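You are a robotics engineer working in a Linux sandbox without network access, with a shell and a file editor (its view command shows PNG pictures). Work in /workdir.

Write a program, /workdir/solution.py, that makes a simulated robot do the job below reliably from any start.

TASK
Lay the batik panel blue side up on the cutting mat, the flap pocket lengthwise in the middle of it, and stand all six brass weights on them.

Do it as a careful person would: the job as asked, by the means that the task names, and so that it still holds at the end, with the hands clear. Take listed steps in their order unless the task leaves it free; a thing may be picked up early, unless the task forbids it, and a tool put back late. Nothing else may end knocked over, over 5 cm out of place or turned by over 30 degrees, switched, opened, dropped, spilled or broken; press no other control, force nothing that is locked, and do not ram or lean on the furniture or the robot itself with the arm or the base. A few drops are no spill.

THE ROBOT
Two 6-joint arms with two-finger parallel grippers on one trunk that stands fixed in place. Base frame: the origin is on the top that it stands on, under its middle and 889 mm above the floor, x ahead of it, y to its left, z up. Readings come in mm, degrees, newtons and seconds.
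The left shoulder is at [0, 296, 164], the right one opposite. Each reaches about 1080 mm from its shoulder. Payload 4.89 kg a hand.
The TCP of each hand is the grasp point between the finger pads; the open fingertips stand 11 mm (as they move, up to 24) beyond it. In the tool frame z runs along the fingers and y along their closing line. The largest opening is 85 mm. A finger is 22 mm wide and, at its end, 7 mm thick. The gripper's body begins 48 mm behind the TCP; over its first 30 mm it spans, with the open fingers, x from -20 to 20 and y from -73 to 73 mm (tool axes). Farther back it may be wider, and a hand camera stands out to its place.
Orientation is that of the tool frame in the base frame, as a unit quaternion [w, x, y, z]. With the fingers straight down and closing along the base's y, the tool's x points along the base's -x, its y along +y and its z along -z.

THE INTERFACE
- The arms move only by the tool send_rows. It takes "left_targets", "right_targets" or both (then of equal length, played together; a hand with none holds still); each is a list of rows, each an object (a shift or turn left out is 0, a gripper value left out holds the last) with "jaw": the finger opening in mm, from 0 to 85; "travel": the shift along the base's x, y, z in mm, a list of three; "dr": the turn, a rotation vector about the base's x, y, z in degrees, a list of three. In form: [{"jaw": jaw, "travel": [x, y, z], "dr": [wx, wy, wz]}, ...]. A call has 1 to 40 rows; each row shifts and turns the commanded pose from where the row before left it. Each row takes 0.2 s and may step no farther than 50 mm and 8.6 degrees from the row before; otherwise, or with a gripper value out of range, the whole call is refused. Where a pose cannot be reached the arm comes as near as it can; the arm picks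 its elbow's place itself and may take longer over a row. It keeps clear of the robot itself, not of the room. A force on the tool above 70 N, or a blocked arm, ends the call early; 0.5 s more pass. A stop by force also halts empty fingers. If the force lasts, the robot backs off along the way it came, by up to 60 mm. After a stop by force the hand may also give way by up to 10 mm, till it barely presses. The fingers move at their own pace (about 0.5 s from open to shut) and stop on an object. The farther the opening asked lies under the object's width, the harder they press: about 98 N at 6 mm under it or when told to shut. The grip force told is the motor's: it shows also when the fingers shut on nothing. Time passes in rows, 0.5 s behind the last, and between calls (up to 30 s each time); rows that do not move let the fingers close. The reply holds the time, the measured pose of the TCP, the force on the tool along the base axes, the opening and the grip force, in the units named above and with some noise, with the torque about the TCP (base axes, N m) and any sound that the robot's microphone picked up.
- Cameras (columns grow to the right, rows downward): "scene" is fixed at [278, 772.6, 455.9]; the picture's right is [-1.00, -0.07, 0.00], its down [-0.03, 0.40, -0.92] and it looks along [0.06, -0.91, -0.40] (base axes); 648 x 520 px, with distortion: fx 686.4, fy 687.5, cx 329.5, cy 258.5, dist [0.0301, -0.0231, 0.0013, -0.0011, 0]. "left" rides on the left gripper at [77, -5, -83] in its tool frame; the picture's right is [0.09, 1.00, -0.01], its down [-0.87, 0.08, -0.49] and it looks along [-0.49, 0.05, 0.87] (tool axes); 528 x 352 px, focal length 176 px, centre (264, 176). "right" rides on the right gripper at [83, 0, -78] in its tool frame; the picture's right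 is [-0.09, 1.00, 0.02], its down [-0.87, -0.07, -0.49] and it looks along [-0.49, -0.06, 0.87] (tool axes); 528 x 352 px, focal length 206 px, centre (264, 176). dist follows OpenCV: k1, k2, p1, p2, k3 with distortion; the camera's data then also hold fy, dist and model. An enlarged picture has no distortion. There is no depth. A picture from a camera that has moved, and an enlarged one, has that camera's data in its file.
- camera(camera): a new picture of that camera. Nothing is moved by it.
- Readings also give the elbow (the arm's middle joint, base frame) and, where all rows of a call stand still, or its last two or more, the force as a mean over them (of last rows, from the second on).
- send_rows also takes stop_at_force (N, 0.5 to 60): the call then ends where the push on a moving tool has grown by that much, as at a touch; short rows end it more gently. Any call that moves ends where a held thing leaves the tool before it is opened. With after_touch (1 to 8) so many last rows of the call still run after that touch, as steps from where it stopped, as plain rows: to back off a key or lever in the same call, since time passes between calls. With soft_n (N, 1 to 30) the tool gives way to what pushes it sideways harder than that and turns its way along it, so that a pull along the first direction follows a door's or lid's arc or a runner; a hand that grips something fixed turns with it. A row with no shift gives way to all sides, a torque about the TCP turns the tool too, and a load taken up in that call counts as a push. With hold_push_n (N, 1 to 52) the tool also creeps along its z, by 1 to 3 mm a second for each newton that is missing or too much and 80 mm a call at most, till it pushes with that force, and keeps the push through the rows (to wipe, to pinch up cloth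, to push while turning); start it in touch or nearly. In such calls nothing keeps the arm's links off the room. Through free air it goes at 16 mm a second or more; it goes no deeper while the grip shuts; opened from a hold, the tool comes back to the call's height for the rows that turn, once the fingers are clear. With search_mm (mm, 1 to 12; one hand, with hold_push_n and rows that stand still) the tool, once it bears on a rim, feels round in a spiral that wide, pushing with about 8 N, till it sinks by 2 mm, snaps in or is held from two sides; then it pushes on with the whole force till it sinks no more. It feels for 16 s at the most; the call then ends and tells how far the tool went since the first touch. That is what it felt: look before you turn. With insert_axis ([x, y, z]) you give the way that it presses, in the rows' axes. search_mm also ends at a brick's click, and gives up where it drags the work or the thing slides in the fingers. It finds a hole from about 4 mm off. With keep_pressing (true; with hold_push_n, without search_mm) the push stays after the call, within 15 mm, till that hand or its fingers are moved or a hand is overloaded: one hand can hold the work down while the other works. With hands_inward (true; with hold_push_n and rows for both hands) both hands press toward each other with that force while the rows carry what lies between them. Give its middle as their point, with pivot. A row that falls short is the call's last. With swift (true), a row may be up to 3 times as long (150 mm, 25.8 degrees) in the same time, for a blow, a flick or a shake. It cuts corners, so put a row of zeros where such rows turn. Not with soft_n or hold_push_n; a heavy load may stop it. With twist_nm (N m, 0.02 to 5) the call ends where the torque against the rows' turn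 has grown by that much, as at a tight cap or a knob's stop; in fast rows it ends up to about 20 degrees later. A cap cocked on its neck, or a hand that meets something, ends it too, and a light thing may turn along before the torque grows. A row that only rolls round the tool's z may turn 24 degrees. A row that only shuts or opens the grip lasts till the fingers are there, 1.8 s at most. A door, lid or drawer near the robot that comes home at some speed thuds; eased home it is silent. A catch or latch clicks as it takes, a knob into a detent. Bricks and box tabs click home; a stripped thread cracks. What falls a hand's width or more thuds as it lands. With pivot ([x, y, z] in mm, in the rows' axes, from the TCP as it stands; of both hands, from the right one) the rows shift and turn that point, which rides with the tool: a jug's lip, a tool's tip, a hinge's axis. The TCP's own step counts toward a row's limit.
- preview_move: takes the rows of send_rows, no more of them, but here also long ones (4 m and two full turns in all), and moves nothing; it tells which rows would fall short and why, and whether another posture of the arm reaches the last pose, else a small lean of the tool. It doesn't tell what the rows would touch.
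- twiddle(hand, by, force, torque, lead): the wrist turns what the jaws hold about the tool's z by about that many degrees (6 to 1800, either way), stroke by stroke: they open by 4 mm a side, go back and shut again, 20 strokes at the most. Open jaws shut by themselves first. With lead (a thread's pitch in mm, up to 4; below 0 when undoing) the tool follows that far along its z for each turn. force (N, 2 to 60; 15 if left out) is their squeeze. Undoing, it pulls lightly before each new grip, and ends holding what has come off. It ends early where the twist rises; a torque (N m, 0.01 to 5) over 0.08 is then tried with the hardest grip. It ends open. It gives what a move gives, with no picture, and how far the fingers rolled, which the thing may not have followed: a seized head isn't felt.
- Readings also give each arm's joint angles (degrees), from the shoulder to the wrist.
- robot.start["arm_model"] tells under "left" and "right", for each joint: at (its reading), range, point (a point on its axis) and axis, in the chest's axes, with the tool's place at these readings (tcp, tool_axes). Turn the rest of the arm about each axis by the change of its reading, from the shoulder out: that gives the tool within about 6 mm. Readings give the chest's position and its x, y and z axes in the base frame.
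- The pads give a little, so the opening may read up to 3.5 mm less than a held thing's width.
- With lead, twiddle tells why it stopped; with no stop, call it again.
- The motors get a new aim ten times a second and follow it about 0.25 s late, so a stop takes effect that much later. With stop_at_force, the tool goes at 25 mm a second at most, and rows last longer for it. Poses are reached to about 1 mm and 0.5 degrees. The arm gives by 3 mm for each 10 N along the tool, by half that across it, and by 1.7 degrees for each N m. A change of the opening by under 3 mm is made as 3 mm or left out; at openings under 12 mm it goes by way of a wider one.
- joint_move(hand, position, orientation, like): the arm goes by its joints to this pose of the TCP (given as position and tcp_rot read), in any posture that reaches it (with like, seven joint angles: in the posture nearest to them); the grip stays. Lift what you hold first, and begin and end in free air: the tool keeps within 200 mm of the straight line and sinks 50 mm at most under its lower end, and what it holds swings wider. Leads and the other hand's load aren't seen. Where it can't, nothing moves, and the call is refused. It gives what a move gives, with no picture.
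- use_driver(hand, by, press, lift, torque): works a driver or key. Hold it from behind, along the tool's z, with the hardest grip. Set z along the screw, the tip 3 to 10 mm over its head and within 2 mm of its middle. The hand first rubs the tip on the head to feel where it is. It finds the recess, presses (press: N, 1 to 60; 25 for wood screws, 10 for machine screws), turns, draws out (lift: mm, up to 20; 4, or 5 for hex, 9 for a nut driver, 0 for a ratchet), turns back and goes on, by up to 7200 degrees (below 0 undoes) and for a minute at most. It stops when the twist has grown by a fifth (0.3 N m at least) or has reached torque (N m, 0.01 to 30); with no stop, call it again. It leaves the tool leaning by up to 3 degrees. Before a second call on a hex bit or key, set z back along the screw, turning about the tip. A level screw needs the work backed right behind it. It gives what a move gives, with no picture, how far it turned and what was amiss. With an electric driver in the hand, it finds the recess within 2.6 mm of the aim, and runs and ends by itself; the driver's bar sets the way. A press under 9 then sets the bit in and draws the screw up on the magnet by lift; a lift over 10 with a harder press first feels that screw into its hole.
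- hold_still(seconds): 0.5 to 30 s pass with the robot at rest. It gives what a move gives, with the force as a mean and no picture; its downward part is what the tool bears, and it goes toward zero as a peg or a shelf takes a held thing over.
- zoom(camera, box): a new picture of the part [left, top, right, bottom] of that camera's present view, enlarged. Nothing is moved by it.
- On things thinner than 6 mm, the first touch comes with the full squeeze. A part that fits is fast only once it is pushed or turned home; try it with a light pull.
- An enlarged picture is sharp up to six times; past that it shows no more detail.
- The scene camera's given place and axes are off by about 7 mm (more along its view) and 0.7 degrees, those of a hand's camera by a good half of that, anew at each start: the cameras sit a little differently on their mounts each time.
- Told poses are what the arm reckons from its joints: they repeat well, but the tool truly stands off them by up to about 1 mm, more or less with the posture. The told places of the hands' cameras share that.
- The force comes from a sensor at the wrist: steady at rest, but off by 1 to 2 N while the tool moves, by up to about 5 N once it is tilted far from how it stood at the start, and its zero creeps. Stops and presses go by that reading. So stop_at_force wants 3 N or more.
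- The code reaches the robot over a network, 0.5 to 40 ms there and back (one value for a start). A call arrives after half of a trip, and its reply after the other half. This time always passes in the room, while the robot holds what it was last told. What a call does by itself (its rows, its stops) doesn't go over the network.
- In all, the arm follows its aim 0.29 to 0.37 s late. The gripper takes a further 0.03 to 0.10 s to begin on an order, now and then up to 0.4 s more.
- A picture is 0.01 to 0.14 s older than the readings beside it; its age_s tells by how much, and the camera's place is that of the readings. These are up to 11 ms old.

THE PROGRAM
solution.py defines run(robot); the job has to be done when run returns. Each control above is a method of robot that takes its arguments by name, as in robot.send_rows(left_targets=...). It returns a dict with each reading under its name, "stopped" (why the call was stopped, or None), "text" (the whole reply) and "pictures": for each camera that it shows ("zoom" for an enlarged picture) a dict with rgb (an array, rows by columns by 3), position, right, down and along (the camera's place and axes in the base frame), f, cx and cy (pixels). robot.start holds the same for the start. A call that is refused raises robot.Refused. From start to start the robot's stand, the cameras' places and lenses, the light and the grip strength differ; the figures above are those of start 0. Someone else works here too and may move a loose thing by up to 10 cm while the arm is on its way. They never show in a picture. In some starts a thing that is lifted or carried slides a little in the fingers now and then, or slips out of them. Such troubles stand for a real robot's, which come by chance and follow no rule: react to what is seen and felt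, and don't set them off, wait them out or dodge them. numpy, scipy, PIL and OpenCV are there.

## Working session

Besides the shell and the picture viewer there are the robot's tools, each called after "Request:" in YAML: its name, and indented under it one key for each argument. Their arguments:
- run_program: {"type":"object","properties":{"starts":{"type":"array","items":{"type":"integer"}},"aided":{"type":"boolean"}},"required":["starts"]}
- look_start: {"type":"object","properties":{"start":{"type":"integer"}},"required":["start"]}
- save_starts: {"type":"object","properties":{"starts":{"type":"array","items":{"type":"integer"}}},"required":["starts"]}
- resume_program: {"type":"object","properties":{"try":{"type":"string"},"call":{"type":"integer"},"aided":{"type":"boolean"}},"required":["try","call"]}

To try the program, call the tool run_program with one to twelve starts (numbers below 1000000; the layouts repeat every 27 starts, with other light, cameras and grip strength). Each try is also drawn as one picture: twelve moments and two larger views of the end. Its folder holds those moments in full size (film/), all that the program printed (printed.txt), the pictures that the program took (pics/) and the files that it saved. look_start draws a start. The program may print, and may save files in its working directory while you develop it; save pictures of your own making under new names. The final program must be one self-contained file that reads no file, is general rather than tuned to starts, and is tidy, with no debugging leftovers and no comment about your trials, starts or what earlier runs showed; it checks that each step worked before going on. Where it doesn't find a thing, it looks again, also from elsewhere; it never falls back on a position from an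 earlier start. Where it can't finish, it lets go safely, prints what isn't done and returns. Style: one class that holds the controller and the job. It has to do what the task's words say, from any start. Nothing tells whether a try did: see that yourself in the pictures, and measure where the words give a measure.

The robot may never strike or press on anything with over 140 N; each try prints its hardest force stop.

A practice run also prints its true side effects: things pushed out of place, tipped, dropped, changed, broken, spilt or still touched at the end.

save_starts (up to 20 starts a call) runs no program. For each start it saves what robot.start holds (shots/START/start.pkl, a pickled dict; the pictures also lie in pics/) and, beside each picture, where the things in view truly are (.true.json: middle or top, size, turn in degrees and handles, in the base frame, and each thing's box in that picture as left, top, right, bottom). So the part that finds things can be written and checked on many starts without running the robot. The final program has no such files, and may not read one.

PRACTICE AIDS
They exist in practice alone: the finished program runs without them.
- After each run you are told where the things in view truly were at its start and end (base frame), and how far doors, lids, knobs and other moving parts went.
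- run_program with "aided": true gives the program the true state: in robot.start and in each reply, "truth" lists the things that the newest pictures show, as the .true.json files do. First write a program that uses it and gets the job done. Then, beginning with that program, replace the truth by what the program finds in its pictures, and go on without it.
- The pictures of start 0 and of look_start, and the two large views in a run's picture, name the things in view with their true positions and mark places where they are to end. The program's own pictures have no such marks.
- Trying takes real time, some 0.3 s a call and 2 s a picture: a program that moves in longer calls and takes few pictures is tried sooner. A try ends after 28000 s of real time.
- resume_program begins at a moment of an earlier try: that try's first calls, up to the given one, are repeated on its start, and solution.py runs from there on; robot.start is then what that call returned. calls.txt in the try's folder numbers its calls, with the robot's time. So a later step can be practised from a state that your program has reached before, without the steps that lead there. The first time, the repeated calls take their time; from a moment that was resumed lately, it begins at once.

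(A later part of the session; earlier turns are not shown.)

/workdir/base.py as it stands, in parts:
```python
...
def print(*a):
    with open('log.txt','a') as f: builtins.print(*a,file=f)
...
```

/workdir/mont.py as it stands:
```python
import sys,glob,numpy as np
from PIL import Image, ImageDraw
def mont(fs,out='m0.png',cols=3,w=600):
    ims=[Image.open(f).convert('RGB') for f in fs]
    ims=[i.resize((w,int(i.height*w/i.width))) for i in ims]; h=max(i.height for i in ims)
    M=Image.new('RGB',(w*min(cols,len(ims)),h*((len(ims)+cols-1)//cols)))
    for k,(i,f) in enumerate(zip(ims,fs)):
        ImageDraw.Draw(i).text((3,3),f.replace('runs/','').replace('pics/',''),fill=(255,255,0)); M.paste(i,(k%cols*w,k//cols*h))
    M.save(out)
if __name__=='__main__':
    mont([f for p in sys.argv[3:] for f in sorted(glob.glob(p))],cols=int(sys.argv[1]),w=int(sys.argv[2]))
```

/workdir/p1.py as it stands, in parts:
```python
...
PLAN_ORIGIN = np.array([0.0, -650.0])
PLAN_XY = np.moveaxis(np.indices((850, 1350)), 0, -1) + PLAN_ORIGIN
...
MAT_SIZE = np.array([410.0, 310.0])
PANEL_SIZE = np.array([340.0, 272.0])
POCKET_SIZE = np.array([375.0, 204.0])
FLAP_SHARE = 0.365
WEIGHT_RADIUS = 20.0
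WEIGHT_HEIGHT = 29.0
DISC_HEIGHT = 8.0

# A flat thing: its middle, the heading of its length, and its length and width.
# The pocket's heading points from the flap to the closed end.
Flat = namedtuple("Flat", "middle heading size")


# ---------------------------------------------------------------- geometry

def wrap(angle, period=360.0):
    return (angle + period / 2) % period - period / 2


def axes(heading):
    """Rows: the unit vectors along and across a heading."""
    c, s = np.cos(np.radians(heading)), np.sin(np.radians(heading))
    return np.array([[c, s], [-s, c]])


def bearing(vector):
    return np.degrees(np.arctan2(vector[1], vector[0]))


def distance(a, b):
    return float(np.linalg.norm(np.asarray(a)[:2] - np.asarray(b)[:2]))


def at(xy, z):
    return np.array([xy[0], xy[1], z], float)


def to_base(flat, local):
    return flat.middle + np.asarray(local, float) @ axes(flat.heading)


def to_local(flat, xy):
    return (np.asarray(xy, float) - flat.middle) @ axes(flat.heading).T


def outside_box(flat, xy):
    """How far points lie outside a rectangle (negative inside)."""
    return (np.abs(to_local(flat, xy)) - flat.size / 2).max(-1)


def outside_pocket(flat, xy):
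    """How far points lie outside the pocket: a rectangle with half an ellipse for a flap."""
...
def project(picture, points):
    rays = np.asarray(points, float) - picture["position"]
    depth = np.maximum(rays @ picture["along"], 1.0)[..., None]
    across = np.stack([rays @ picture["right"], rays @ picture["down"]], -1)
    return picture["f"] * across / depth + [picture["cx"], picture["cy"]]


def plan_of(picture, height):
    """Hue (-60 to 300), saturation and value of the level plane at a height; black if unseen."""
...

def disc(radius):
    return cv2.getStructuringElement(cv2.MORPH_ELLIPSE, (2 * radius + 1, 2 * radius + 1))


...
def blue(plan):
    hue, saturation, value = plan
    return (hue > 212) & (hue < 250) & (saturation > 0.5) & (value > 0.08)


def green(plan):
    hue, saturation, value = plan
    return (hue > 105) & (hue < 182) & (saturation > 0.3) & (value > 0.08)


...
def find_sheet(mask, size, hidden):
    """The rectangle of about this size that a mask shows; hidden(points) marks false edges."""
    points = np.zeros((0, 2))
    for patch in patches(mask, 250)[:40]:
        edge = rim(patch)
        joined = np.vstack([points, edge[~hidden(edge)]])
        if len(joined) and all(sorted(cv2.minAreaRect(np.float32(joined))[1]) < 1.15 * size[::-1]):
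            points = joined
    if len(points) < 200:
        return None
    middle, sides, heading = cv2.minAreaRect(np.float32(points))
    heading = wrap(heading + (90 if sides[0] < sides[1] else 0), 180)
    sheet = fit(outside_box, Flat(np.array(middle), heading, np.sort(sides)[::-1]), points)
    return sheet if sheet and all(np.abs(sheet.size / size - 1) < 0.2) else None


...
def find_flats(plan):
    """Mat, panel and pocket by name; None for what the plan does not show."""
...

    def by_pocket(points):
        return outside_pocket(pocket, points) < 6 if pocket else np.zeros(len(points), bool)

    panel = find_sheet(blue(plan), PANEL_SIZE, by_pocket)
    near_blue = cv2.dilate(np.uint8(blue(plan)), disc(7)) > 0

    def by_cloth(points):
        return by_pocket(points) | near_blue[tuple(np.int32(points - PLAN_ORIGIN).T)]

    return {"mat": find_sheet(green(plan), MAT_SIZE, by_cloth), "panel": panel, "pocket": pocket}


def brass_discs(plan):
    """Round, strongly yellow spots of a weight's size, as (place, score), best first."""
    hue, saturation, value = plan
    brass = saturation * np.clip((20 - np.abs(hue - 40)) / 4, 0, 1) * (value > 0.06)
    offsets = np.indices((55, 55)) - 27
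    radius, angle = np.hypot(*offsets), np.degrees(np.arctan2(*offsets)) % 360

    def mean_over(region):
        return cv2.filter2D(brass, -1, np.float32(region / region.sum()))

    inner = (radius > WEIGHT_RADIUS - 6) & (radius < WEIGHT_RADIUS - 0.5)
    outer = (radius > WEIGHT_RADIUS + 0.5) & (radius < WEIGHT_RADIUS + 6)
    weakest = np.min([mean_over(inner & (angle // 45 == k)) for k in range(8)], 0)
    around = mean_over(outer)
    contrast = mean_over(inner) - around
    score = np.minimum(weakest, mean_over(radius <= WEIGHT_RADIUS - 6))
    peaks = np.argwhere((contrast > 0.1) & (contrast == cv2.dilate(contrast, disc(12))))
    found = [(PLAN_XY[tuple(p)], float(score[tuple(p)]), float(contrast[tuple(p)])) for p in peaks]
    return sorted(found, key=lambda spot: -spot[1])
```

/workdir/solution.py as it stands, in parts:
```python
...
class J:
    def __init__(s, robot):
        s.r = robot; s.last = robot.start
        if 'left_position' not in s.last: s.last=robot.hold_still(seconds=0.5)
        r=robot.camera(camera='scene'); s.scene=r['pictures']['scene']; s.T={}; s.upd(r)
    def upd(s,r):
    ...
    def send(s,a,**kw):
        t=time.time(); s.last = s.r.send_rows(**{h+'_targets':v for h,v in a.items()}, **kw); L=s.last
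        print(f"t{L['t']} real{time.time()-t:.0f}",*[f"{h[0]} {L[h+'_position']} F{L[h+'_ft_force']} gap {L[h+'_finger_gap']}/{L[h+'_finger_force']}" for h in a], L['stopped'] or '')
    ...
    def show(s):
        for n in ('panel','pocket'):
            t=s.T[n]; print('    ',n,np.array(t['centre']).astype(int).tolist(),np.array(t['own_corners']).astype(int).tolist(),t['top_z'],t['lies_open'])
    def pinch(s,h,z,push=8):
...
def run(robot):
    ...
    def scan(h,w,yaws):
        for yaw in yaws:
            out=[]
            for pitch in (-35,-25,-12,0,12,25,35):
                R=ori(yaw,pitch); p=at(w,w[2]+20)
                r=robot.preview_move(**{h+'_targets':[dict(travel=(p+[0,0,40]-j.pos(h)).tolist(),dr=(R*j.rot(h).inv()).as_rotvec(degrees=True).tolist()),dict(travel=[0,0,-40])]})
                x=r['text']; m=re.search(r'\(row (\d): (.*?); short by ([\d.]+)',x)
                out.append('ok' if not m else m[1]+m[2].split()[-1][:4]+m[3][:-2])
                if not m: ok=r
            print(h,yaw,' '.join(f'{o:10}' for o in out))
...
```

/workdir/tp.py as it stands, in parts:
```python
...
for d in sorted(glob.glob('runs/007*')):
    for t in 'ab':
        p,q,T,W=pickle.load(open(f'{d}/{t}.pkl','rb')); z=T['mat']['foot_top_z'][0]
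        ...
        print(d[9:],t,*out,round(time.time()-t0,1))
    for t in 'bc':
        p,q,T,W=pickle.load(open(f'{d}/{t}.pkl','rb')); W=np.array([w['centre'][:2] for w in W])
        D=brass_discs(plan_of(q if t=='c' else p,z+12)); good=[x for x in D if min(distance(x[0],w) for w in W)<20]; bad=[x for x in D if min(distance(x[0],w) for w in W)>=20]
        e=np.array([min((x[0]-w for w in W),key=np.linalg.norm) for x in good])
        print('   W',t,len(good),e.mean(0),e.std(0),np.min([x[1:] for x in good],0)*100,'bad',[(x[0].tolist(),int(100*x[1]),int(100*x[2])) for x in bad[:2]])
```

View /workdir/m0.png

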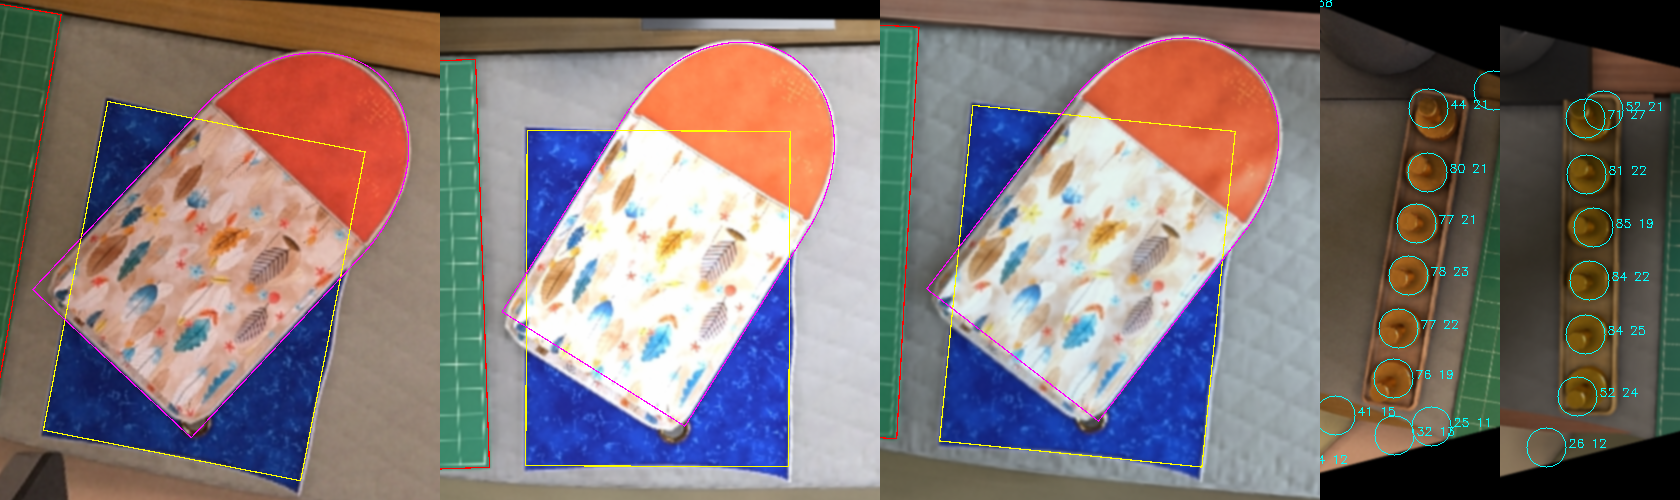

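```bash
cd /workdir; python3 - <<'E'
s=open('p1.py').read()
s=s.replace("[375.0, 204.0]","[390.0, 214.0]").replace("FLAP_SHARE = 0.365","FLAP_SHARE = 0.345").replace("[340.0, 272.0]","[338.0, 266.0]")
s=s[:s.index("def brass_discs")]+'''def roundness(plan, radius):
    """For each place, how clearly edges run round it at this radius (1 for a perfect circle)."""
    _, saturation, value = plan
    turns = 0
    for channel in (np.log(value + 0.03), 2 * saturation):
        turns = turns + np.square(np.gradient(channel, axis=0) + 1j * np.gradient(channel, axis=1))
    turns = turns / (np.abs(turns) + 0.025 ** 2)
    rows, columns = np.indices((55, 55)) - 27
    ring = np.exp(-0.5 * np.square(np.hypot(rows, columns) - radius))
    ring = np.complex64(ring / ring.sum() * np.exp(2j * np.arctan2(columns, rows)))
    return (cv2.filter2D(np.float32(turns.real), -1, ring.real.copy())
            + cv2.filter2D(np.float32(turns.imag), -1, ring.imag.copy()))


def brass_discs(picture, ground):
    """Round, strongly yellow spots of a weight's size, as (place, score), best first."""
    plan = plan_of(picture, ground + DISC_HEIGHT)
    hue, saturation, value = plan
    brass = saturation * np.clip((22 - np.abs(hue - 42)) / 4, 0, 1) * (value > 0.06)
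    colour = cv2.filter2D(brass, -1, disc(16) / disc(16).sum())
    shape = np.max([roundness(plan, WEIGHT_RADIUS * k) for k in (0.95, 1.0, 1.05)], 0)
    knob = roundness(plan_of(picture, ground + WEIGHT_HEIGHT - 2), 8.5)
    score = shape * colour
    peaks = np.argwhere((score > 0.05) & (score == cv2.dilate(score, np.ones((45, 45)))))
    found = [(PLAN_XY[tuple(p)], score[tuple(p)], shape[tuple(p)], colour[tuple(p)], cv2.dilate(knob, disc(3))[tuple(p)]) for p in peaks]
    return sorted(found, key=lambda spot: -spot[1])
'''
open('p1.py','w').write(s)
t=open('tp.py').read()
t=t.replace("brass_discs(plan_of(q if t=='c' else p,z+12))","brass_discs(q,z+4)").replace("for t in 'bc'","for t in 'abcd'").replace("for t in 'ab':","for t in 'a':")
t=t.replace("print('   W',t,len(good),e.mean(0),e.std(0),np.min([x[1:] for x in good],0)*100,'bad',[(x[0].tolist(),int(100*x[1]),int(100*x[2])) for x in bad[:2]])",
"print('   W',t,len(good),*((e.mean(0),e.std(0),np.int32(np.min([x[1:] for x in good],0)*100)) if good else ()),'bad',[(x[0].tolist(),[int(100*v) for v in x[1:]]) for x in bad[:1]])")
open('tp.py','w').write(t)
E
python3 tp.py
```

```text
start10 a mat [ 3.2 -1.5] 0.4 [408.1 303.7] panel [6.2 1.5] 0.5 [335.  262.1] pocket [39.3  1.7] -0.0 [392.8 216.7] 0.2
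   W a 0 bad [([211.0, 116.0], [20, 29, 70, 10])]
   W b 6 [3.7 0.3] [0.9 0.7] [72 88 81 50] bad [([150.0, -304.0], [26, 40, 66, 30])]
   W c 6 [0.  2.7] [1.  0.5] [65 78 82 54] bad [([80.0, -525.0], [39, 49, 79, 3])]
   W d 3 [-0.7  2.7] [0.5 0.5] [77 92 83 45] bad [([351.0, -428.0], [14, 40, 34, 17])]
start28 a mat [  3.4 -15.1] 0.6 [409.6 284.1] panel [ 9.6 -3.9] 1.0 [334.9 262.1] pocket [45.  -1.1] 0.5 [393.1 218. ] 0.1
   W a 0 bad [([408.0, 202.0], [19, 43, 45, 11])]
   W b 6 [-0.7  5.8] [1.1 0.4] [68 90 74 27] bad [([185.0, -380.0], [16, 34, 47, 29])]
   W c 6 [3.3 4.8] [0.5 1.1] [67 85 78 46] bad [([191.0, -323.0], [13, 26, 49, 3])]
   W d 3 [3.7 4.7] [0.5 0.5] [72 91 78 42] bad [([406.0, -298.0], [10, 47, 22, 26])]
start31 a mat [ -2.5 -30.8] 0.1 [406.1 257.7] panel [ 1.9 -5.7] 0.8 [334.8 261.4] pocket [38.7 -6.5] 0.4 [392.3 217.9] 0.1
   W a 0 bad [([386.0, 134.0], [25, 45, 56, -1])]
   W b 6 [ 0.5 -6.5] [0.8 0.5] [77 91 84 51] bad [([383.0, 117.0], [20, 40, 49, 25])]
   W c 6 [ 4.3 -2. ] [0.7 0.8] [74 82 89 62] bad [([537.0, -478.0], [13, 42, 30, -1])]
   W d 3 [ 4. -2.] [0.  0.8] [85 93 90 52] bad [([355.0, -368.0], [9, 45, 21, 12])]
start33 a mat [ -2.2 -24.9] -0.1 [408.1 266.4] panel [ 1.  -3.4] 0.5 [335.4 263. ] pocket [38.3 -6. ] -0.1 [390.7 216.1] 0.1
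   W a 0 bad [([172.0, -22.0], [16, 42, 39, 32])]
   W b 6 [-7.8  1.8] [0.7 0.4] [71 93 76 34] bad [([173.0, -322.0], [16, 35, 45, 25])]
   W c 6 [ 1.7 -1.7] [0.7 0.7] [67 84 77 59] bad [([152.0, -298.0], [15, 34, 45, 26])]
   W d 3 [ 1.7 -1. ] [0.5 0. ] [71 91 77 51] bad []
start38 a mat [ 6.  -5.4] 0.4 [403.1 302.1] panel [9.6 3.9] 0.6 [329.2 257.7] pocket [39.1  4.2] -0.1 [381.7 210.7] 0.1
   W a 0 bad [([437.0, 131.0], [14, 37, 38, 26])]
   W b 6 [-4.2  8.7] [2.  1.1] [71 88 81 39] bad [([397.0, 245.0], [18, 49, 37, 28])]
   W c 6 [-2.3  5. ] [3.4 0.8] [67 83 79 52] bad [([219.0, -451.0], [8, 27, 31, 17])]
   W d 3 [-1.3  5.7] [1.2 0.5] [76 93 80 43] bad []
start7 a mat [4.9 0.4] 0.9 [412.1 307.4] panel [12.1  2.3] 1.4 [337.2 263.7] pocket [43.8  5.6] 0.8 [392.7 216.9] 0.1
   W a 0 bad [([397.0, 69.0], [15, 43, 36, 3])]
   W b 6 [1.8 7.7] [1.1 0.5] [67 88 75 37] bad [([403.0, 73.0], [13, 41, 32, 23])]
   W c 6 [-0.3  6. ] [1.2 1.2] [65 82 79 42] bad [([490.0, -437.0], [7, 36, 20, 13])]
   W d 3 [-0.7  5.7] [0.5 1.2] [72 91 79 46] bad []
```

```bash
cd /workdir; python3 - <<'E'
s=open('p1.py').read()
s=s[:s.index("def brass_discs")]+'''def find_weights(picture, ground):
    """The places of the round, strongly yellow spots that have a weight's size."""
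    plan = plan_of(picture, ground + DISC_HEIGHT)
    hue, saturation, value = plan
    brass = saturation * np.clip((22 - np.abs(hue - 42)) / 4, 0, 1) * (value > 0.06)
    colour = cv2.filter2D(brass, -1, disc(16) / disc(16).sum())
    shape = np.max([roundness(plan, WEIGHT_RADIUS * k) for k in (0.95, 1.0, 1.05)], 0)
    score = shape * colour
    peak = score == cv2.dilate(score, np.ones((45, 45)))
    return list(PLAN_XY[peak & (shape > 0.58) & (colour > 0.55)])
'''
s=s.replace('''    def by_pocket(points):
        return outside_pocket(pocket, points) < 6 if pocket else np.zeros(len(points), bool)

    panel = find_sheet(blue(plan), PANEL_SIZE, by_pocket)
    near_blue = cv2.dilate(np.uint8(blue(plan)), disc(7)) > 0

    def by_cloth(points):
        return by_pocket(points) | near_blue[tuple(np.int32(points - PLAN_ORIGIN).T)]

    return {"mat": find_sheet(green(plan), MAT_SIZE, by_cloth), "panel": panel, "pocket": pocket}
''','''    hidden = cv2.dilate(np.uint8(plan[2] < 0.01), disc(8)) > 0
    if pocket:
        hidden |= outside_pocket(pocket, PLAN_XY) < 6
    panel = find_sheet(blue(plan), PANEL_SIZE, hidden)
    hidden |= cv2.dilate(np.uint8(blue(plan)), disc(7)) > 0
    return {"mat": find_sheet(green(plan), MAT_SIZE, hidden), "panel": panel, "pocket": pocket}
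''')
s=s.replace("a mask shows; hidden(points) marks false edges.","a mask shows, not counting its hidden edges.")
s=s.replace("edge[~hidden(edge)]","edge[~hidden[cell(edge)]]")
s=s.replace('''def disc(radius):''','''def cell(xy):
    """The row and column of points in a plan."""
    return tuple(np.int32(np.round(xy - PLAN_ORIGIN)).T)


def disc(radius):''')
s=s.replace('''Flat = namedtuple("Flat", "middle heading size")
''','''Flat = namedtuple("Flat", "middle heading size")
# A hand: fingers down, leant about their closing line, then turned about the vertical.
Pose = namedtuple("Pose", "place yaw lean", defaults=[0.0])
''')
s=s.replace('''def to_base(flat, local):''','''def attitude(yaw, lean):
    return Rotation.from_euler("ZY", [yaw, 180 + lean], degrees=True)


def to_base(flat, local):''')
s=s.replace('''DISC_HEIGHT = 8.0
''','''DISC_HEIGHT = 8.0
MAT_THICKNESS = 4.0
WEIGHT_COUNT = 6

HANDS = ("left", "right")
MIDDLE_YAW = {"left": -50.0, "right": 50.0}
FINGERTIP = 24.0
''')
open('p1.py','w').write(s)
E
cat > p2.py <<'E'


# ---------------------------------------------------------------- controller and job

class PocketJob:
    """Drives the two arms through the job. The left hand's camera does the looking."""

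    ASIDE = Pose([390.0, -470.0, 450.0], 0.0)
    FOLDED = Pose([170.0, -90.0, 600.0], 50.0)

    def __init__(self, robot):
        self.robot = robot
        self.reading = robot.start
        self.aim, self.turn = {}, {}
        for hand in HANDS:
            self.adopt_reading(hand)
        camera, to_tool = robot.start["pictures"]["left"], self.turn["left"].inv()
        self.lens = dict(camera, rgb=None)
        self.lens["position"] = to_tool.apply(camera["position"] - self.aim["left"].place)
        for axis in ("right", "down", "along"):
            self.lens[axis] = to_tool.apply(camera[axis])
        self.frame = np.array(camera["rgb"].shape[1::-1])
        self.mount_error = np.zeros(6)
        self.mat_top = 0.0
        self.mat = self.panel = self.pocket = self.plan = None

    # ------------------------------------------------------------ moving

    def adopt_reading(self, hand):
        """Take the hand's commanded pose from its readings, allowing for the arm's give."""
        turn = Rotation.from_quat(np.roll(self.reading[hand + "_tcp_rot"], -1))
        _, closing, fingers = turn.as_matrix().T
        yaw = MIDDLE_YAW[hand] + wrap(bearing(closing) - 90 - MIDDLE_YAW[hand])
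        lean = np.degrees(np.arctan2(-fingers[:2] @ axes(yaw)[0], -fingers[2]))
        give = np.multiply(self.reading[hand + "_ft_force"], [0.15, 0.15, 0.3])
        self.turn[hand] = turn
        self.aim[hand] = Pose(self.reading[hand + "_position"] - give, yaw, lean)

    def gap(self, hand):
        return self.reading[hand + "_finger_gap"]

    def send(self, rows, **options):
        """Play rows for one hand or both; False if the call was stopped."""
        self.reading = self.robot.send_rows(
            **{hand + "_targets": part for hand, part in rows.items()}, **options)
        return not self.reading["stopped"]

    def rows_to(self, hand, goal, count):
        start, before, rows = self.aim[hand], self.turn[hand], []
        for yaw, lean in np.linspace(start[1:], goal[1:], count + 1)[1:]:
            after = attitude(yaw, lean)
            rows.append({"travel": ((goal.place - start.place) / count).tolist(),
                         "dr": (after * before.inv()).as_rotvec(degrees=True).tolist()})
            before = after
        return rows

    def move(self, goals, speed=220.0, jaw=None, **options):
        """Move hands together along straight lines; True if they all arrived."""
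        count = 1
        for hand, goal in goals.items():
            start = self.aim[hand]
            count = max(count, np.linalg.norm(goal.place - start.place) / (0.2 * speed),
                        np.hypot(goal.yaw - start.yaw, goal.lean - start.lean) / 7.5)
        count = int(np.ceil(count))
        rows = {hand: self.rows_to(hand, goal, count) for hand, goal in goals.items()}
        if jaw is not None:
            for part in rows.values():
                part[0]["jaw"] = jaw
        whole = all(self.send({hand: part[k:k + 40] for hand, part in rows.items()}, **options)
                    for k in range(0, count, 40))
        arrived = whole
        for hand, goal in goals.items():
            self.adopt_reading(hand)
            miss = np.linalg.norm(self.aim[hand].place - goal.place)
            twist = (self.turn[hand] * attitude(*goal[1:]).inv()).magnitude()
            if whole and miss < 4 and twist < 0.04:
                self.aim[hand] = goal._replace(place=np.array(goal.place, float))
                self.turn[hand] = attitude(*goal[1:])
            arrived = arrived and miss < 8
        return arrived

    def level(self, hand, z):
        """The hand's present pose at another height."""
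        return self.aim[hand]._replace(place=at(self.aim[hand].place, z))

    def rise(self, hands, z, speed=220.0):
        low = {hand: self.level(hand, z) for hand in hands if self.aim[hand].place[2] < z - 1}
        return self.move(low, speed) if low else True

    def touch_down(self, hand, lowest, speed=15.0):
        """Lower a hand until it feels something; False if it felt nothing."""
        self.move({hand: self.level(hand, lowest)}, speed, stop_at_force=4)
        return bool(self.reading["stopped"])

    # ------------------------------------------------------------ looking

    def corrected(self, picture, error):
        """The picture's camera data with the camera shifted and turned on its mount."""
        turn = picture["turn"]
        tilt = Rotation.from_rotvec(turn.apply(error[3:]), degrees=True)
        return dict(picture, position=picture["position"] + turn.apply(error[:3]),
                    **{axis: tilt.apply(picture[axis]) for axis in ("right", "down", "along")})

    def picture(self, middle=None, reach=None):
        """A picture from the left hand, enlarged to a region of the work top if one is given."""
        turn, box = self.turn["left"], np.zeros((2, 2))
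        if middle is not None:
            corners = [at(middle + np.multiply(reach, (i, k)), self.mat_top)
                       for i in (-1, 1) for k in (-1, 1)]
            pixels = project(self.lens, turn.inv().apply(corners - self.aim["left"].place))
            box = np.clip([pixels.min(0), pixels.max(0)], 0, self.frame)
        if all(box[1] - box[0] > 30):
            taken = self.robot.zoom(camera="left", box=np.int32(box).ravel().tolist())
            taken = taken["pictures"]["zoom"]
        else:
            taken = self.robot.camera(camera="left")["pictures"]["left"]
        return self.corrected(dict(taken, turn=turn), self.mount_error)

    def go_above(self, xy, height, yaw):
        """Carry the camera over a point, the finger-free part of its view looking down."""
        self.rise(HANDS, 200)
        if distance(self.aim["right"].place, self.ASIDE.place) > 20:
            self.rise(["right"], 400)
            self.move({"right": self.ASIDE})
        turn = attitude(yaw, 13.0)
        ray = turn.apply(self.lens["along"] - 0.29 * self.lens["down"])
        camera = at(xy, self.mat_top) + ray * height / ray[2]
        self.move({"left": Pose(camera - turn.apply(self.lens["position"]), yaw, 13.0)}, jaw=85)
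        self.reading = self.robot.hold_still(seconds=0.5)

    def survey(self, names, xy):
        """Find the named things round a point, trying other viewpoints if need be."""
        for shift, height, yaw in (((0, 0), 470, 90), ((0, 80), 540, 60), ((-40, 0), 540, 0)):
            self.go_above(xy + shift, height, yaw)
            for reach in ((270, 200), (420, 330)):
                self.plan = plan_of(self.picture(xy, reach), self.mat_top)
                found = find_flats(self.plan)
                if all(found[name] and self.in_view(found[name]) for name in names):
                    for name in names:
                        setattr(self, name, found[name])
                    return
        raise RuntimeError("could not make out the " + " and ".join(names))

    def in_view(self, flat):
        ends = to_base(flat, np.array([[1, 0], [-1, 0], [0, 1], [0, -1]]) * (flat.size / 2 + 8))
        rows, columns = cell(np.clip(ends, PLAN_XY[0, 0], PLAN_XY[-1, -1]))
        return all(self.plan[2][rows, columns] > 0.01)

    def get_bearings(self):
        """Find the things roughly, feel the mat's height and calibrate the camera on the mat."""
        self.rise(HANDS, 400)
        for xy in ((420, 100), (470, 250), (400, -50), (520, 100)):
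            self.go_above(xy, 560, 0)
            found = find_flats(plan_of(self.picture(), self.mat_top))
            self.mat, self.panel = self.mat or found["mat"], self.panel or found["panel"]
            if self.mat and self.panel:
                break
        else:
            raise RuntimeError("could not find the mat and the panel's blue side")
        self.move({"left": Pose(at(self.mat.middle, 150), -45)}, jaw=0)
        self.move({"left": self.level("left", FINGERTIP + 30)})
        if not self.touch_down("left", FINGERTIP - 35):
            raise RuntimeError("could not feel the mat")
        self.mat_top = self.reading["left_position"][2] - FINGERTIP
        views = []
        for shift, height, yaw in (((0, 30), 380, -90), ((-60, 170), 480, 0), ((0, 0), 470, 90)):
            self.go_above(self.mat.middle + shift, height, yaw)
            picture = self.picture(self.mat.middle, (250, 200))
            mat = find_flats(plan_of(picture, self.mat_top))["mat"]
            if mat and distance(mat.middle, self.mat.middle) < 30:
                views.append((picture, corners(mat)))
        if len(views) > 1:
            self.calibrate(views)

    def calibrate(self, views):
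        """Find the error of the camera's mount that makes views of the same points agree."""
        def misfit(error):
            hits = []
            for picture, points in views:
                rays = np.c_[points, np.full(len(points), self.mat_top)] - picture["position"]
                true = self.corrected(picture, error)
                rays = sum(np.outer(rays @ picture[axis], true[axis])
                           for axis in ("right", "down", "along"))
                drop = self.mat_top - true["position"][2]
                hits.append(true["position"][:2] + rays[:, :2] * drop / rays[:, 2:])
            return np.r_[np.ravel(hits - np.mean(hits, 0)), error / [4, 4, 6, 0.3, 0.3, 0.3]]

        self.mount_error = least_squares(misfit, np.zeros(6)).x
E
python3 - <<'E'
s=open('/workdir/p1.py').read()
s=s.replace('''def outside_box(flat, xy):''','''def corners(flat):
    return to_base(flat, np.array([[-1, -1], [1, -1], [1, 1], [-1, 1]]) * flat.size / 2)


def outside_box(flat, xy):''')
open('/workdir/p1.py','w').write(s)
s=open('/workdir/p2.py').read()
s=s.replace("corners = [at(middle","region = [at(middle").replace("                       for i in (-1, 1) for k","                      for i in (-1, 1) for k").replace("apply(corners - self","apply(region - self")
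open('/workdir/p2.py','w').write(s)
E
cat > p3.py <<'E'

    # ------------------------------------------------------------ cloth

    def work_fingers(self, hand, openings, push, drift=(0.0, 0.0)):
        """Step the jaws through openings while they bear on cloth and the hand drifts along."""
        travel = (at(drift, 0) / len(openings)).tolist()
        rows = [{"jaw": float(opening), "travel": travel} for opening in openings]
        whole = self.send({hand: [{"travel": [0, 0, 0]}] + rows + [{"travel": [0, 0, 0]}]},
                          hold_push_n=push)
        self.adopt_reading(hand)
        return whole

    def pinch(self, hand, push, drift=(0.0, 0.0)):
        """Press the open fingers on cloth and gather a fold; True if one is held."""
        if not self.touch_down(hand, self.mat_top + 5):
            return False
        openings = np.r_[np.arange(self.gap(hand) - 8, 12, -8), 0]
        return self.work_fingers(hand, openings, push, drift) and self.holds_cloth(hand)

    def holds_cloth(self, hand):
        return 0.6 < self.gap(hand) < 20

    def smooth_out(self, hand, opening, drift=(0.0, 0.0)):
        """Set a fold down and spread it flat with the opening fingers."""
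        self.touch_down(hand, self.mat_top + 10)
        self.work_fingers(hand, np.r_[np.arange(13, opening - 3, 8), opening], 4, drift)

    def pull_panel(self, target):
        """Draw the panel, and the pocket lying on it, to the target by its two leading corners."""
        panel, low = self.panel, self.mat_top + FINGERTIP
        inset = panel.size / 2 - [42, 18]
        grips = {"left": inset * [-1, -1], "right": inset * [1, -1]}
        inward = {"left": np.array([20.0, 0.0]), "right": np.array([-20.0, 0.0])}

        def poses(flat, z, gathered):
            return {hand: Pose(at(to_base(flat, grips[hand] + gathered * inward[hand]), z),
                               flat.heading + 90) for hand in HANDS}

        self.move({"left": poses(panel, low + 110, 0)["left"]}, jaw=45)
        self.move({"right": poses(panel, low + 200, 0)["right"]}, jaw=45)
        self.picture()
        self.move(poses(panel, low + 10, 0), 150)
        for hand in HANDS:
            self.pinch(hand, 8, inward[hand] @ axes(panel.heading))
        self.move(poses(panel, low + 28, 1.1), 50)
        self.move(poses(target, low + 28, 1.1), 90)
        self.move(poses(target, low + 7, 1.0), 50)
        for hand in HANDS:
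            self.smooth_out(hand, 45, -inward[hand] @ axes(target.heading))
        self.rise(HANDS, low + 30, 60)
E
cat > dev.py <<'E'


import pickle as _pk, time as _tm
np.set_printoptions(precision=1, suppress=True, linewidth=200)
def LOG(*a):
    with open('log.txt','a') as f: print(*a,file=f)
class Proxy:
    def __init__(s,r): s._r=r; s.start=r.start; s.Refused=r.Refused; s.n=0; s.T={}; s.W=[]
    def __getattr__(s,name):
        def call(**kw):
            t=_tm.time(); L=getattr(s._r,name)(**kw); s.n+=1
            W=[x for x in L.get('truth',[]) if 'brass' in x['name']]
            if W: s.W=W
            s.T.update({x['name'].split()[-1]:x for x in L.get('truth',[])})
            if name=='send_rows':
                hs=[h for h in HANDS if h+'_targets' in kw]
                LOG(f"#{s.n} t{L['t']} ({_tm.time()-t:.0f})",*[f"{h[0]} {L[h+'_position']} F{L[h+'_ft_force']} g{L[h+'_finger_gap']}/{L[h+'_finger_force']:.0f}" for h in hs],*[f'{k[:4]}={v}' for k,v in kw.items() if 'targ' not in k],(L['stopped'] or '').split(';')[0].replace('stopped in ','').replace('the force on the tool changed by as much as was asked','touch'))
            elif name=='preview_move': LOG(f'#{s.n} pv',L['text'][:110])
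            return L
        return call
    def show(s):
        for n in ('panel','pocket'):
            if n in s.T:
                t=s.T[n]; C=np.array(t['own_corners']); LOG('    true',n,np.int32(t['centre']),round(bearing(C[2]+C[3]-C[0]-C[1]),1),np.int32(C).tolist(),t['top_z'],t['lies_open'])
    def shot(s,c,r=300):
        if 'scene' not in s.__dict__: s.scene=s.camera(camera='scene')['pictures']['scene']
        uv=project(s.scene,c); k=r*s.scene['f']/np.linalg.norm(np.array(c)-s.scene['position'])
        b=[max(0,uv[0]-k),max(0,uv[1]-.8*k),min(648,uv[0]+k),min(520,uv[1]+.8*k)]
        s.zoom(camera='scene',box=[int(v) for v in b]); s.show()
def seen(j):
    for n in ('mat','panel','pocket'):
        f=getattr(j,n)
        if f: LOG('    seen',n,f.middle,round(f.heading,1),f.size,*(['true centre local',to_local(f,j.robot.T[n]['centre'][:2])] if n in j.robot.T else []))
def state(j): LOG('STATE',j.robot.n,dict(mat_top=float(j.mat_top),mount_error=j.mount_error.round(2).tolist(),**{n:[getattr(j,n).middle.round(1).tolist(),round(float(getattr(j,n).heading),1),getattr(j,n).size.round(1).tolist()] for n in ('mat','panel','pocket') if getattr(j,n)}))
def resume(robot,S):
    R=Proxy(robot); st=dict(R.hold_still(seconds=0.5)); st['pictures']=R.camera(camera='left')['pictures']; R.start=st
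    j=PocketJob(R); j.mat_top=S['mat_top']; j.mount_error=np.array(S['mount_error'])
    for n in ('mat','panel','pocket'): setattr(j,n,Flat(np.array(S[n][0]),S[n][1],np.array(S[n][2])))
    return R,j
E
cat > e6.py <<'E'
def run(robot):
    R=Proxy(robot); j=PocketJob(R); j.get_bearings()
    LOG('mat top',j.mat_top,R.T['mat'],j.mount_error)
    j.survey(['mat'],j.mat.middle); j.survey(['panel','pocket'],j.panel.middle+[-30,15]); seen(j); R.show()
    j.pull_panel(Flat(to_base(j.mat,[5,0]),j.mat.heading,j.panel.size))
    j.survey(['mat','panel','pocket'],j.mat.middle+[-30,10]); seen(j); R.shot(at(j.mat.middle,0)); state(j)
E
cat p1.py p2.py p3.py dev.py e6.py > solution.py; python3 -c "import solution"
```

```text
(no output)
```

Request:
run_program:
  starts: [8,7,38,6]
  aided: true

```text
start 8: the program ran to its end; ended at 71 s after 48 calls; force stops 1, the hardest at 82 N; side effects: none; picture: runs/009_start8/film.png
truly, at the start (base frame, mm): batik panel middle [448.0, 243.0, 0.0], its own corners [[297.0, 392.0, 0.0], [264.0, 123.0, 0.0], [607.0, 97.0, 0.0], [635.0, 359.0, 0.0]], 100% lying open; flap pocket middle [399.0, 253.0, 4.0], its own corners [[306.0, 428.0, 0.0], [205.0, 289.0, 0.0], [453.0, 91.0, 2.0], [570.0, 251.0, 3.0]], 100% lying open; brass pattern weight middle [199.0, -306.0, 17.0], turned -109.0 degrees; brass pattern weight middle [252.0, -309.0, 17.0], turned -93.0 degrees; brass pattern weight middle [305.0, -312.0, 17.0], turned -93.0 degrees; brass pattern weight middle [358.0, -314.0, 17.0], turned -93.0 degrees; brass pattern weight middle [411.0, -317.0, 17.0], turned -93.0 degrees; brass pattern weight middle [464.0, -320.0, 17.0], turned -93.0 degrees; green cutting mat middle [383.0, -84.0, 1.0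], turned -93.0 degrees; small spray bottle middle [323.0, -522.0, 111.0], turned 40.0 degrees; wooden weight tray middle [331.0, -313.0, 4.0], turned -93.0 degrees
truly, at the end (base frame, mm): batik panel middle [386.0, -91.0, 4.0], its own corners [[234.0, 57.0, 4.0], [211.0, -211.0, 4.0], [540.0, -235.0, 5.0], [572.0, 26.0, 4.0]], 100% lying open; flap pocket middle [337.0, -81.0, 7.0], its own corners [[244.0, 93.0, 3.0], [143.0, -45.0, 0.0], [391.0, -243.0, 6.0], [508.0, -83.0, 7.0]], 100% lying open; brass pattern weight middle [199.0, -306.0, 17.0], turned -109.0 degrees; brass pattern weight middle [252.0, -309.0, 17.0], turned -93.0 degrees; brass pattern weight middle [305.0, -312.0, 17.0], turned -93.0 degrees; brass pattern weight middle [358.0, -314.0, 17.0], turned -93.0 degrees; brass pattern weight middle [411.0, -317.0, 17.0], turned -93.0 degrees; brass pattern weight middle [464.0, -320.0, 17.0], turned -93.0 degrees; green cutting mat middle [383.0, -84.0, 1.0], turned -93.0 degrees; small spray bottle middle [323.0, -522.0, 111.0], turned 40.0 degrees

start 7: the program ran to its end; ended at 73 s after 48 calls; force stops 0; side effects: none; picture: runs/009_start7/film.png
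truly, at the start (base frame, mm): batik panel middle [439.0, 176.0, -3.0], its own corners [[293.0, 331.0, -3.0], [251.0, 62.0, -3.0], [592.0, 24.0, -3.0], [630.0, 285.0, -3.0]], 100% lying open; flap pocket middle [391.0, 188.0, 0.0], its own corners [[304.0, 366.0, -3.0], [198.0, 231.0, -3.0], [438.0, 24.0, -1.0], [562.0, 179.0, 0.0]], 100% lying open; brass pattern weight middle [170.0, -364.0, 14.0], turned -178.0 degrees; brass pattern weight middle [223.0, -368.0, 14.0], turned -95.0 degrees; brass pattern weight middle [276.0, -373.0, 14.0], turned -95.0 degrees; brass pattern weight middle [328.0, -378.0, 14.0], turned -95.0 degrees; brass pattern weight middle [381.0, -382.0, 14.0], turned -95.0 degrees; brass pattern weight middle [434.0, -387.0, 14.0], turned -95.0 degrees; green cutting mat middle [370.0, -158.0, -2.0], turned -94.0 degrees; small spray bottle middle [333.0, -596.0, 108.0], turned 112.0 degrees; wooden weight tray middle [302.0, -375.0, 0.0], turned -95.0 degrees
truly, at the end (base frame, mm): batik panel middle [376.0, -161.0, 1.0], its own corners [[228.0, -9.0, 1.0], [195.0, -278.0, 1.0], [523.0, -308.0, 1.0], [565.0, -50.0, 1.0]], 100% lying open; flap pocket middle [327.0, -150.0, 4.0], its own corners [[239.0, 27.0, -1.0], [134.0, -109.0, -3.0], [377.0, -314.0, 3.0], [498.0, -157.0, 4.0]], 100% lying open; brass pattern weight middle [170.0, -364.0, 14.0], turned -178.0 degrees; brass pattern weight middle [223.0, -368.0, 14.0], turned -95.0 degrees; brass pattern weight middle [276.0, -373.0, 14.0], turned -95.0 degrees; brass pattern weight middle [328.0, -378.0, 14.0], turned -95.0 degrees; brass pattern weight middle [381.0, -382.0, 14.0], turned -95.0 degrees; brass pattern weight middle [434.0, -387.0, 14.0], turned -95.0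 degrees; green cutting mat middle [370.0, -158.0, -2.0], turned -94.0 degrees; small spray bottle middle [333.0, -596.0, 108.0], turned 112.0 degrees
truly, parts that move: iron heat dial turns from 0 (shut) to 270 (open) degrees: 270 at the start, 270 to 270 on the way, 270 at the end

start 38: the program ran to its end; ended at 73 s after 48 calls; force stops 0; side effects: none; picture: runs/009_start38/film.png
truly, at the start (base frame, mm): batik panel middle [451.0, 240.0, -5.0], its own corners [[273.0, 357.0, -5.0], [294.0, 86.0, -5.0], [635.0, 128.0, -5.0], [611.0, 390.0, -5.0]], 100% lying open; flap pocket middle [401.0, 240.0, -1.0], its own corners [[276.0, 394.0, -5.0], [204.0, 238.0, -5.0], [486.0, 92.0, -3.0], [570.0, 272.0, -1.0]], 100% lying open; brass pattern weight middle [314.0, -347.0, 12.0], turned 91.0 degrees; brass pattern weight middle [367.0, -340.0, 12.0], turned -82.0 degrees; brass pattern weight middle [419.0, -332.0, 12.0], turned -82.0 degrees; brass pattern weight middle [471.0, -324.0, 12.0], turned -82.0 degrees; brass pattern weight middle [524.0, -317.0, 12.0], turned -82.0 degrees; brass pattern weight middle [576.0, -309.0, 12.0], turned -82.0 degrees; green cutting mat middle [453.0, -105.0, -4.0], turned -82.0 degrees; wooden weight tray middle [445.0, -328.0, -1.0], turned -82.0 degrees; small spray bottle middle [212.0, -531.0, 106.0], turned -34.0 degrees
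truly, at the end (base frame, mm): batik panel middle [461.0, -109.0, 0.0], its own corners [[284.0, 8.0, -1.0], [316.0, -260.0, -1.0], [634.0, -224.0, 0.0], [623.0, 39.0, -1.0]], 100% lying open; flap pocket middle [410.0, -108.0, 3.0], its own corners [[287.0, 46.0, -2.0], [213.0, -108.0, -4.0], [493.0, -258.0, 1.0], [579.0, -79.0, 3.0]], 100% lying open; brass pattern weight middle [314.0, -347.0, 12.0], turned 91.0 degrees; brass pattern weight middle [367.0, -340.0, 12.0], turned -82.0 degrees; brass pattern weight middle [419.0, -332.0, 12.0], turned -82.0 degrees; brass pattern weight middle [471.0, -324.0, 12.0], turned -82.0 degrees; brass pattern weight middle [524.0, -317.0, 12.0], turned -82.0 degrees; brass pattern weight middle [576.0, -309.0, 12.0], turned -82.0 degrees; green cutting mat middle [453.0, -105.0, -4.0], turned -82.0 degrees; small spray bottle middle [212.0, -531.0, 106.0], turned -34.0 degrees
truly, parts that move: iron heat dial turns from 0 (shut) to 270 (open) degrees: 270 at the start, 270 to 270 on the way, 270 at the end

start 6: the program ran to its end; ended at 75 s after 48 calls; force stops 0; side effects: none; picture: runs/009_start6/film.png
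truly, at the start (base frame, mm): batik panel middle [431.0, 341.0, 0.0], its own corners [[269.0, 479.0, 0.0], [257.0, 207.0, 0.0], [600.0, 207.0, 0.0], [609.0, 470.0, 0.0]], 100% lying open; flap pocket middle [382.0, 347.0, 3.0], its own corners [[276.0, 515.0, 0.0], [185.0, 369.0, 0.0], [447.0, 189.0, 2.0], [553.0, 358.0, 3.0]], 100% lying open; brass pattern weight middle [224.0, -225.0, 17.0], turned 92.0 degrees; brass pattern weight middle [277.0, -224.0, 17.0], turned -89.0 degrees; brass pattern weight middle [330.0, -223.0, 17.0], turned -89.0 degrees; brass pattern weight middle [383.0, -221.0, 17.0], turned -89.0 degrees; brass pattern weight middle [435.0, -220.0, 17.0], turned -89.0 degrees; brass pattern weight middle [488.0, -219.0, 17.0], turned -89.0 degrees; green cutting mat middle [398.0, 11.0, 1.0], turned -88.0 degrees; small spray bottle middle [414.0, -425.0, 111.0], turned 162.0 degrees; wooden weight tray middle [356.0, -222.0, 4.0], turned -89.0 degrees
truly, at the end (base frame, mm): batik panel middle [404.0, 6.0, 4.0], its own corners [[236.0, 137.0, 4.0], [246.0, -132.0, 4.0], [572.0, -121.0, 5.0], [576.0, 142.0, 4.0]], 100% lying open; flap pocket middle [353.0, 12.0, 7.0], its own corners [[243.0, 176.0, 3.0], [156.0, 28.0, 0.0], [423.0, -144.0, 6.0], [523.0, 27.0, 7.0]], 100% lying open; brass pattern weight middle [224.0, -225.0, 17.0], turned 92.0 degrees; brass pattern weight middle [277.0, -224.0, 17.0], turned -89.0 degrees; brass pattern weight middle [330.0, -223.0, 17.0], turned -89.0 degrees; brass pattern weight middle [383.0, -221.0, 17.0], turned -89.0 degrees; brass pattern weight middle [435.0, -220.0, 17.0], turned -89.0 degrees; brass pattern weight middle [488.0, -219.0, 17.0], turned -89.0 degrees; green cutting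 mat middle [398.0, 11.0, 1.0], turned -88.0 degrees; small spray bottle middle [414.0, -425.0, 111.0], turned 162.0 degrees
```

```bash
cd /workdir; sed -n '/mat top/,$p' runs/009_start8/log.txt | grep -v 'true p' | cut -c1-230; for s in 7 38 6; do echo == $s; grep -E 'mat top|seen|hold' runs/009_start$s/log.txt | sed "s/{'name.*foot_top_z'//" | cut -c1-200; done; python3 mont.py 4 480 $(for s in 8 7 38 6; do ls runs/009_start$s/pics/*zoom.png | tail -2; done)
```

```text
mat top 2.8999999999999986 {'name': 'green cutting mat', 'centre': [383.0, -84.0, 1.0], 'size': [310.0, 410.0, 4.0], 'yaw': -93.0, 'tilt': 0, 'foot_top_z': [-1.0, 3.0]} [ 4.8  0.4 -6.6  0.   0.2  0.3]
#19 t26.3 (1) l [360.4, -4.6, 376.1] F[-0.2, 0.1, 0.4] g85.3/0 
#22 t29.7 (2) l [391.1, 336.0, 376.5] F[-0.7, 0.3, 0.0] g85.3/0 
    seen mat [382.3 -85.1] -2.7 [410.1 303.7] true centre local [0.7 1.2]
    seen panel [445.  243.1] -4.6 [336.3 263. ] true centre local [3.  0.2]
    seen pocket [369.8 276.7] -36.5 [393.6 217.6] true centre local [37.6 -1.7]
#25 t33.3 (2) l [309.6, 141.1, 136.9] F[0.0, 0.0, 0.4] g45.2/0 
#26 t36.9 (2) r [560.4, 120.1, 226.3] F[0.4, -0.2, 0.7] g45.2/0 
#28 t39.0 (1) l [310.7, 141.4, 36.3] F[0.0, -0.3, 0.7] g45.2/0 r [561.4, 120.0, 36.5] F[0.4, -0.2, 0.8] g45.2/0 
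#29 t40.9 (4) l [310.5, 141.5, 23.0] F[-0.3, -0.6, 2.4] g45.2/0 stop=4 row 7 (left hand): touch
#30 t42.9 (12) l [328.8, 140.2, 25.4] F[-0.4, -0.1, 2.7] g3.6/9 hold=8 row 7 (left hand): the force on the tool passed its limit at 82 N (the readings are from after the stop)
#31 t44.8 (7) r [561.4, 119.7, 23.7] F[0.1, 0.2, 1.8] g45.2/0 stop=4 row 7 (right hand): touch
#32 t46.8 (13) r [543.8, 121.9, 25.8] F[4.3, -1.6, 9.0] g8.4/49 hold=8 
#33 t48.2 (9) l [331.9, 138.1, 56.1] F[-0.5, -0.1, -0.9] g3.6/8 r [537.9, 120.9, 52.8] F[0.5, 0.2, -0.2] g8.4/50 
#34 t52.6 (28) l [276.5, -194.5, 55.8] F[0.2, 0.7, -0.2] g3.6/9 r [485.2, -204.4, 53.0] F[-0.3, 0.9, 0.0] g8.4/50 
#35 t53.8 (9) l [275.1, -194.4, 35.2] F[-0.9, 0.2, 0.3] g3.6/9 r [486.7, -204.5, 32.0] F[-0.1, 0.5, 0.6] g8.4/50 
#36 t55.2 (11) l [275.2, -194.4, 29.5] F[-0.4, 0.0, 1.4] g3.6/9 stop=4 row 4 (left hand): touch
#37 t57.2 (15) l [255.1, -193.7, 27.4] F[0.7, -0.5, 2.2] g44.8/1 hold=4 
#38 t58.3 (6) r [486.9, -204.4, 30.1] F[0.1, 0.1, 2.3] g8.4/50 stop=4 row 3 (right hand): touch
#39 t60.3 (11) r [506.9, -205.9, 27.7] F[-0.5, 0.4, 1.4] g44.8/0 hold=4 
#40 t61.5 (3) l [254.6, -192.8, 57.5] F[-0.2, -0.3, 0.0] g44.8/0 r [506.6, -205.5, 56.8] F[-0.5, 0.5, -0.4] g44.8/0 
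#41 t62.9 (1) l [255.2, -193.1, 200.6] F[0.2, -0.3, 0.0] g44.8/0 r [505.9, -205.7, 200.3] F[0.1, 0.2, -0.2] g44.8/0 
#42 t64.5 (1) r [506.5, -206.1, 400.1] F[0.1, -0.1, 0.0] g44.8/0 
#43 t67.5 (2) r [390.3, -469.5, 450.4] F[0.2, 0.6, -0.2] g44.8/0 
#44 t69.5 (2) l [322.9, 2.5, 377.9] F[-0.8, -0.2, -0.1] g84.8/0 
    seen mat [381.8 -85.1] -2.6 [409.7 304.1] true centre local [1.1 1.1]
    seen panel [386.1 -91.8] -4.5 [333.1 266.4] true centre local [-0.1  0.8]
    seen pocket [307.9 -57.6] -36.6 [395.9 219.4] true centre local [37.3 -1.4]
STATE 48 {'mat_top': 2.8999999999999986, 'mount_error': [4.75, 0.43, -6.61, 0.04, 0.17, 0.27], 'mat': [[381.8, -85.1], -2.6, [409.7, 304.1]], 'panel': [[386.1, -91.8], -4.5, [333.1, 266.4]], 'pocket': [[307.9, -57.6], -36.6, [395.
== 7
mat top -0.3999999999999986 : [-4.0, 0.0]} [-6.7  1.5  1.3  0.1 -0.2  0.3]
    seen mat [ 369.2 -158.5] -3.5 [412.6 311.6] true centre local [0.7 0.5]
    seen panel [435.  174.5] -6.1 [337.4 264.3] true centre local [3.8 2. ]
    seen pocket [361.3 210.1] -38.1 [391.  216.2] true centre local [37.1  0.9]
#30 t44.2 (12) l [316.4, 71.8, 21.6] F[-4.3, 0.7, 22.9] g5.6/70 hold=8 
#32 t48.2 (14) r [530.4, 50.9, 21.6] F[4.0, -1.0, 8.0] g3.2/61 hold=8 
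#37 t59.0 (14) l [241.8, -264.4, 24.0] F[1.9, -0.1, 2.2] g44.9/1 hold=4 
#39 t62.2 (12) r [492.1, -279.7, 25.0] F[-0.6, -0.3, -0.1] g45.2/0 hold=4 
    seen mat [ 368.7 -158.4] -3.5 [412.6 311. ] true centre local [1.3 0.5]
    seen panel [ 372.9 -164. ] -5.7 [333.2 267.4] true centre local [2.8 3.3]
    seen pocket [ 297.2 -129. ] -37.7 [392.6 218.6] true centre local [36.4  1.5]
== 38
mat top -1.8999999999999986 : [-6.0, -2.0]} [ -0.9   3.2 -12.3   0.   -0.1   0. ]
    seen mat [ 453.1 -105.7] 8.4 [412.3 310.1] true centre local [0.1 0.7]
    seen panel [448.7 238. ] 6.8 [336.7 263.6] true centre local [2.6 1.7]
    seen pocket [368.7 255.8] -24.9 [389.1 214.8] true centre local [36.  -0.7]
#30 t43.5 (14) l [357.4, 111.6, 20.2] F[-8.9, 4.2, 27.6] g3.6/11 hold=8 
#32 t47.7 (15) r [569.6, 138.7, 19.3] F[3.3, 1.2, 7.4] g4.0/11 hold=8 
#37 t58.6 (14) l [349.0, -236.3, 23.9] F[0.2, -0.2, -0.7] g44.9/0 hold=4 
#39 t61.9 (11) r [599.3, -199.9, 21.3] F[-1.8, -0.6, 3.0] g45.6/0 hold=4 
    seen mat [ 452.7 -105.5] 8.5 [412.5 310.1] true centre local [0.4 0.5]
    seen panel [ 462.5 -111.3] 5.7 [326.1 266.8] true centre local [-1.2  2.4]
    seen pocket [377.9 -93. ] -26.0 [391.1 216.6] true centre local [35.5  0.6]
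== 6
mat top 2.6000000000000014 : [-1.0, 3.0]} [ 1.3  4.4 -6.6  0.1 -0.1 -0.1]
    seen mat [398.2   9.9] 2.1 [408.1 305.7] true centre local [-0.2  1.1]
    seen panel [428.1 339.8] -0.2 [334.6 261.5] true centre local [2.9 1.2]
    seen pocket [351.7 367.1] -32.0 [390.4 216.7] true centre local [36.3 -1. ]
#30 t45.4 (14) l [322.2, 228.0, 24.7] F[-1.9, 0.2, 11.6] g3.2/31 hold=8 
#32 t49.6 (16) r [536.2, 226.3, 24.5] F[4.5, -0.4, 8.4] g7.1/70 hold=8 
#37 t60.4 (14) l [281.4, -106.9, 28.5] F[0.4, 0.9, -0.8] g45.3/0 hold=4 
#39 t63.6 (12) r [530.3, -97.5, 26.3] F[-0.9, 0.2, 2.9] g44.9/1 hold=4 
    seen mat [398.   10.2] 2.1 [408.4 306.2] true centre local [0.  0.7]
    seen panel [405.3   4.9] 1.6 [328.1 265.3] true centre local [-1.2  1.2]
    seen pocket [322.5  30.8] -30.6 [392.6 218.5] true centre local [35.8 -0.7]
```

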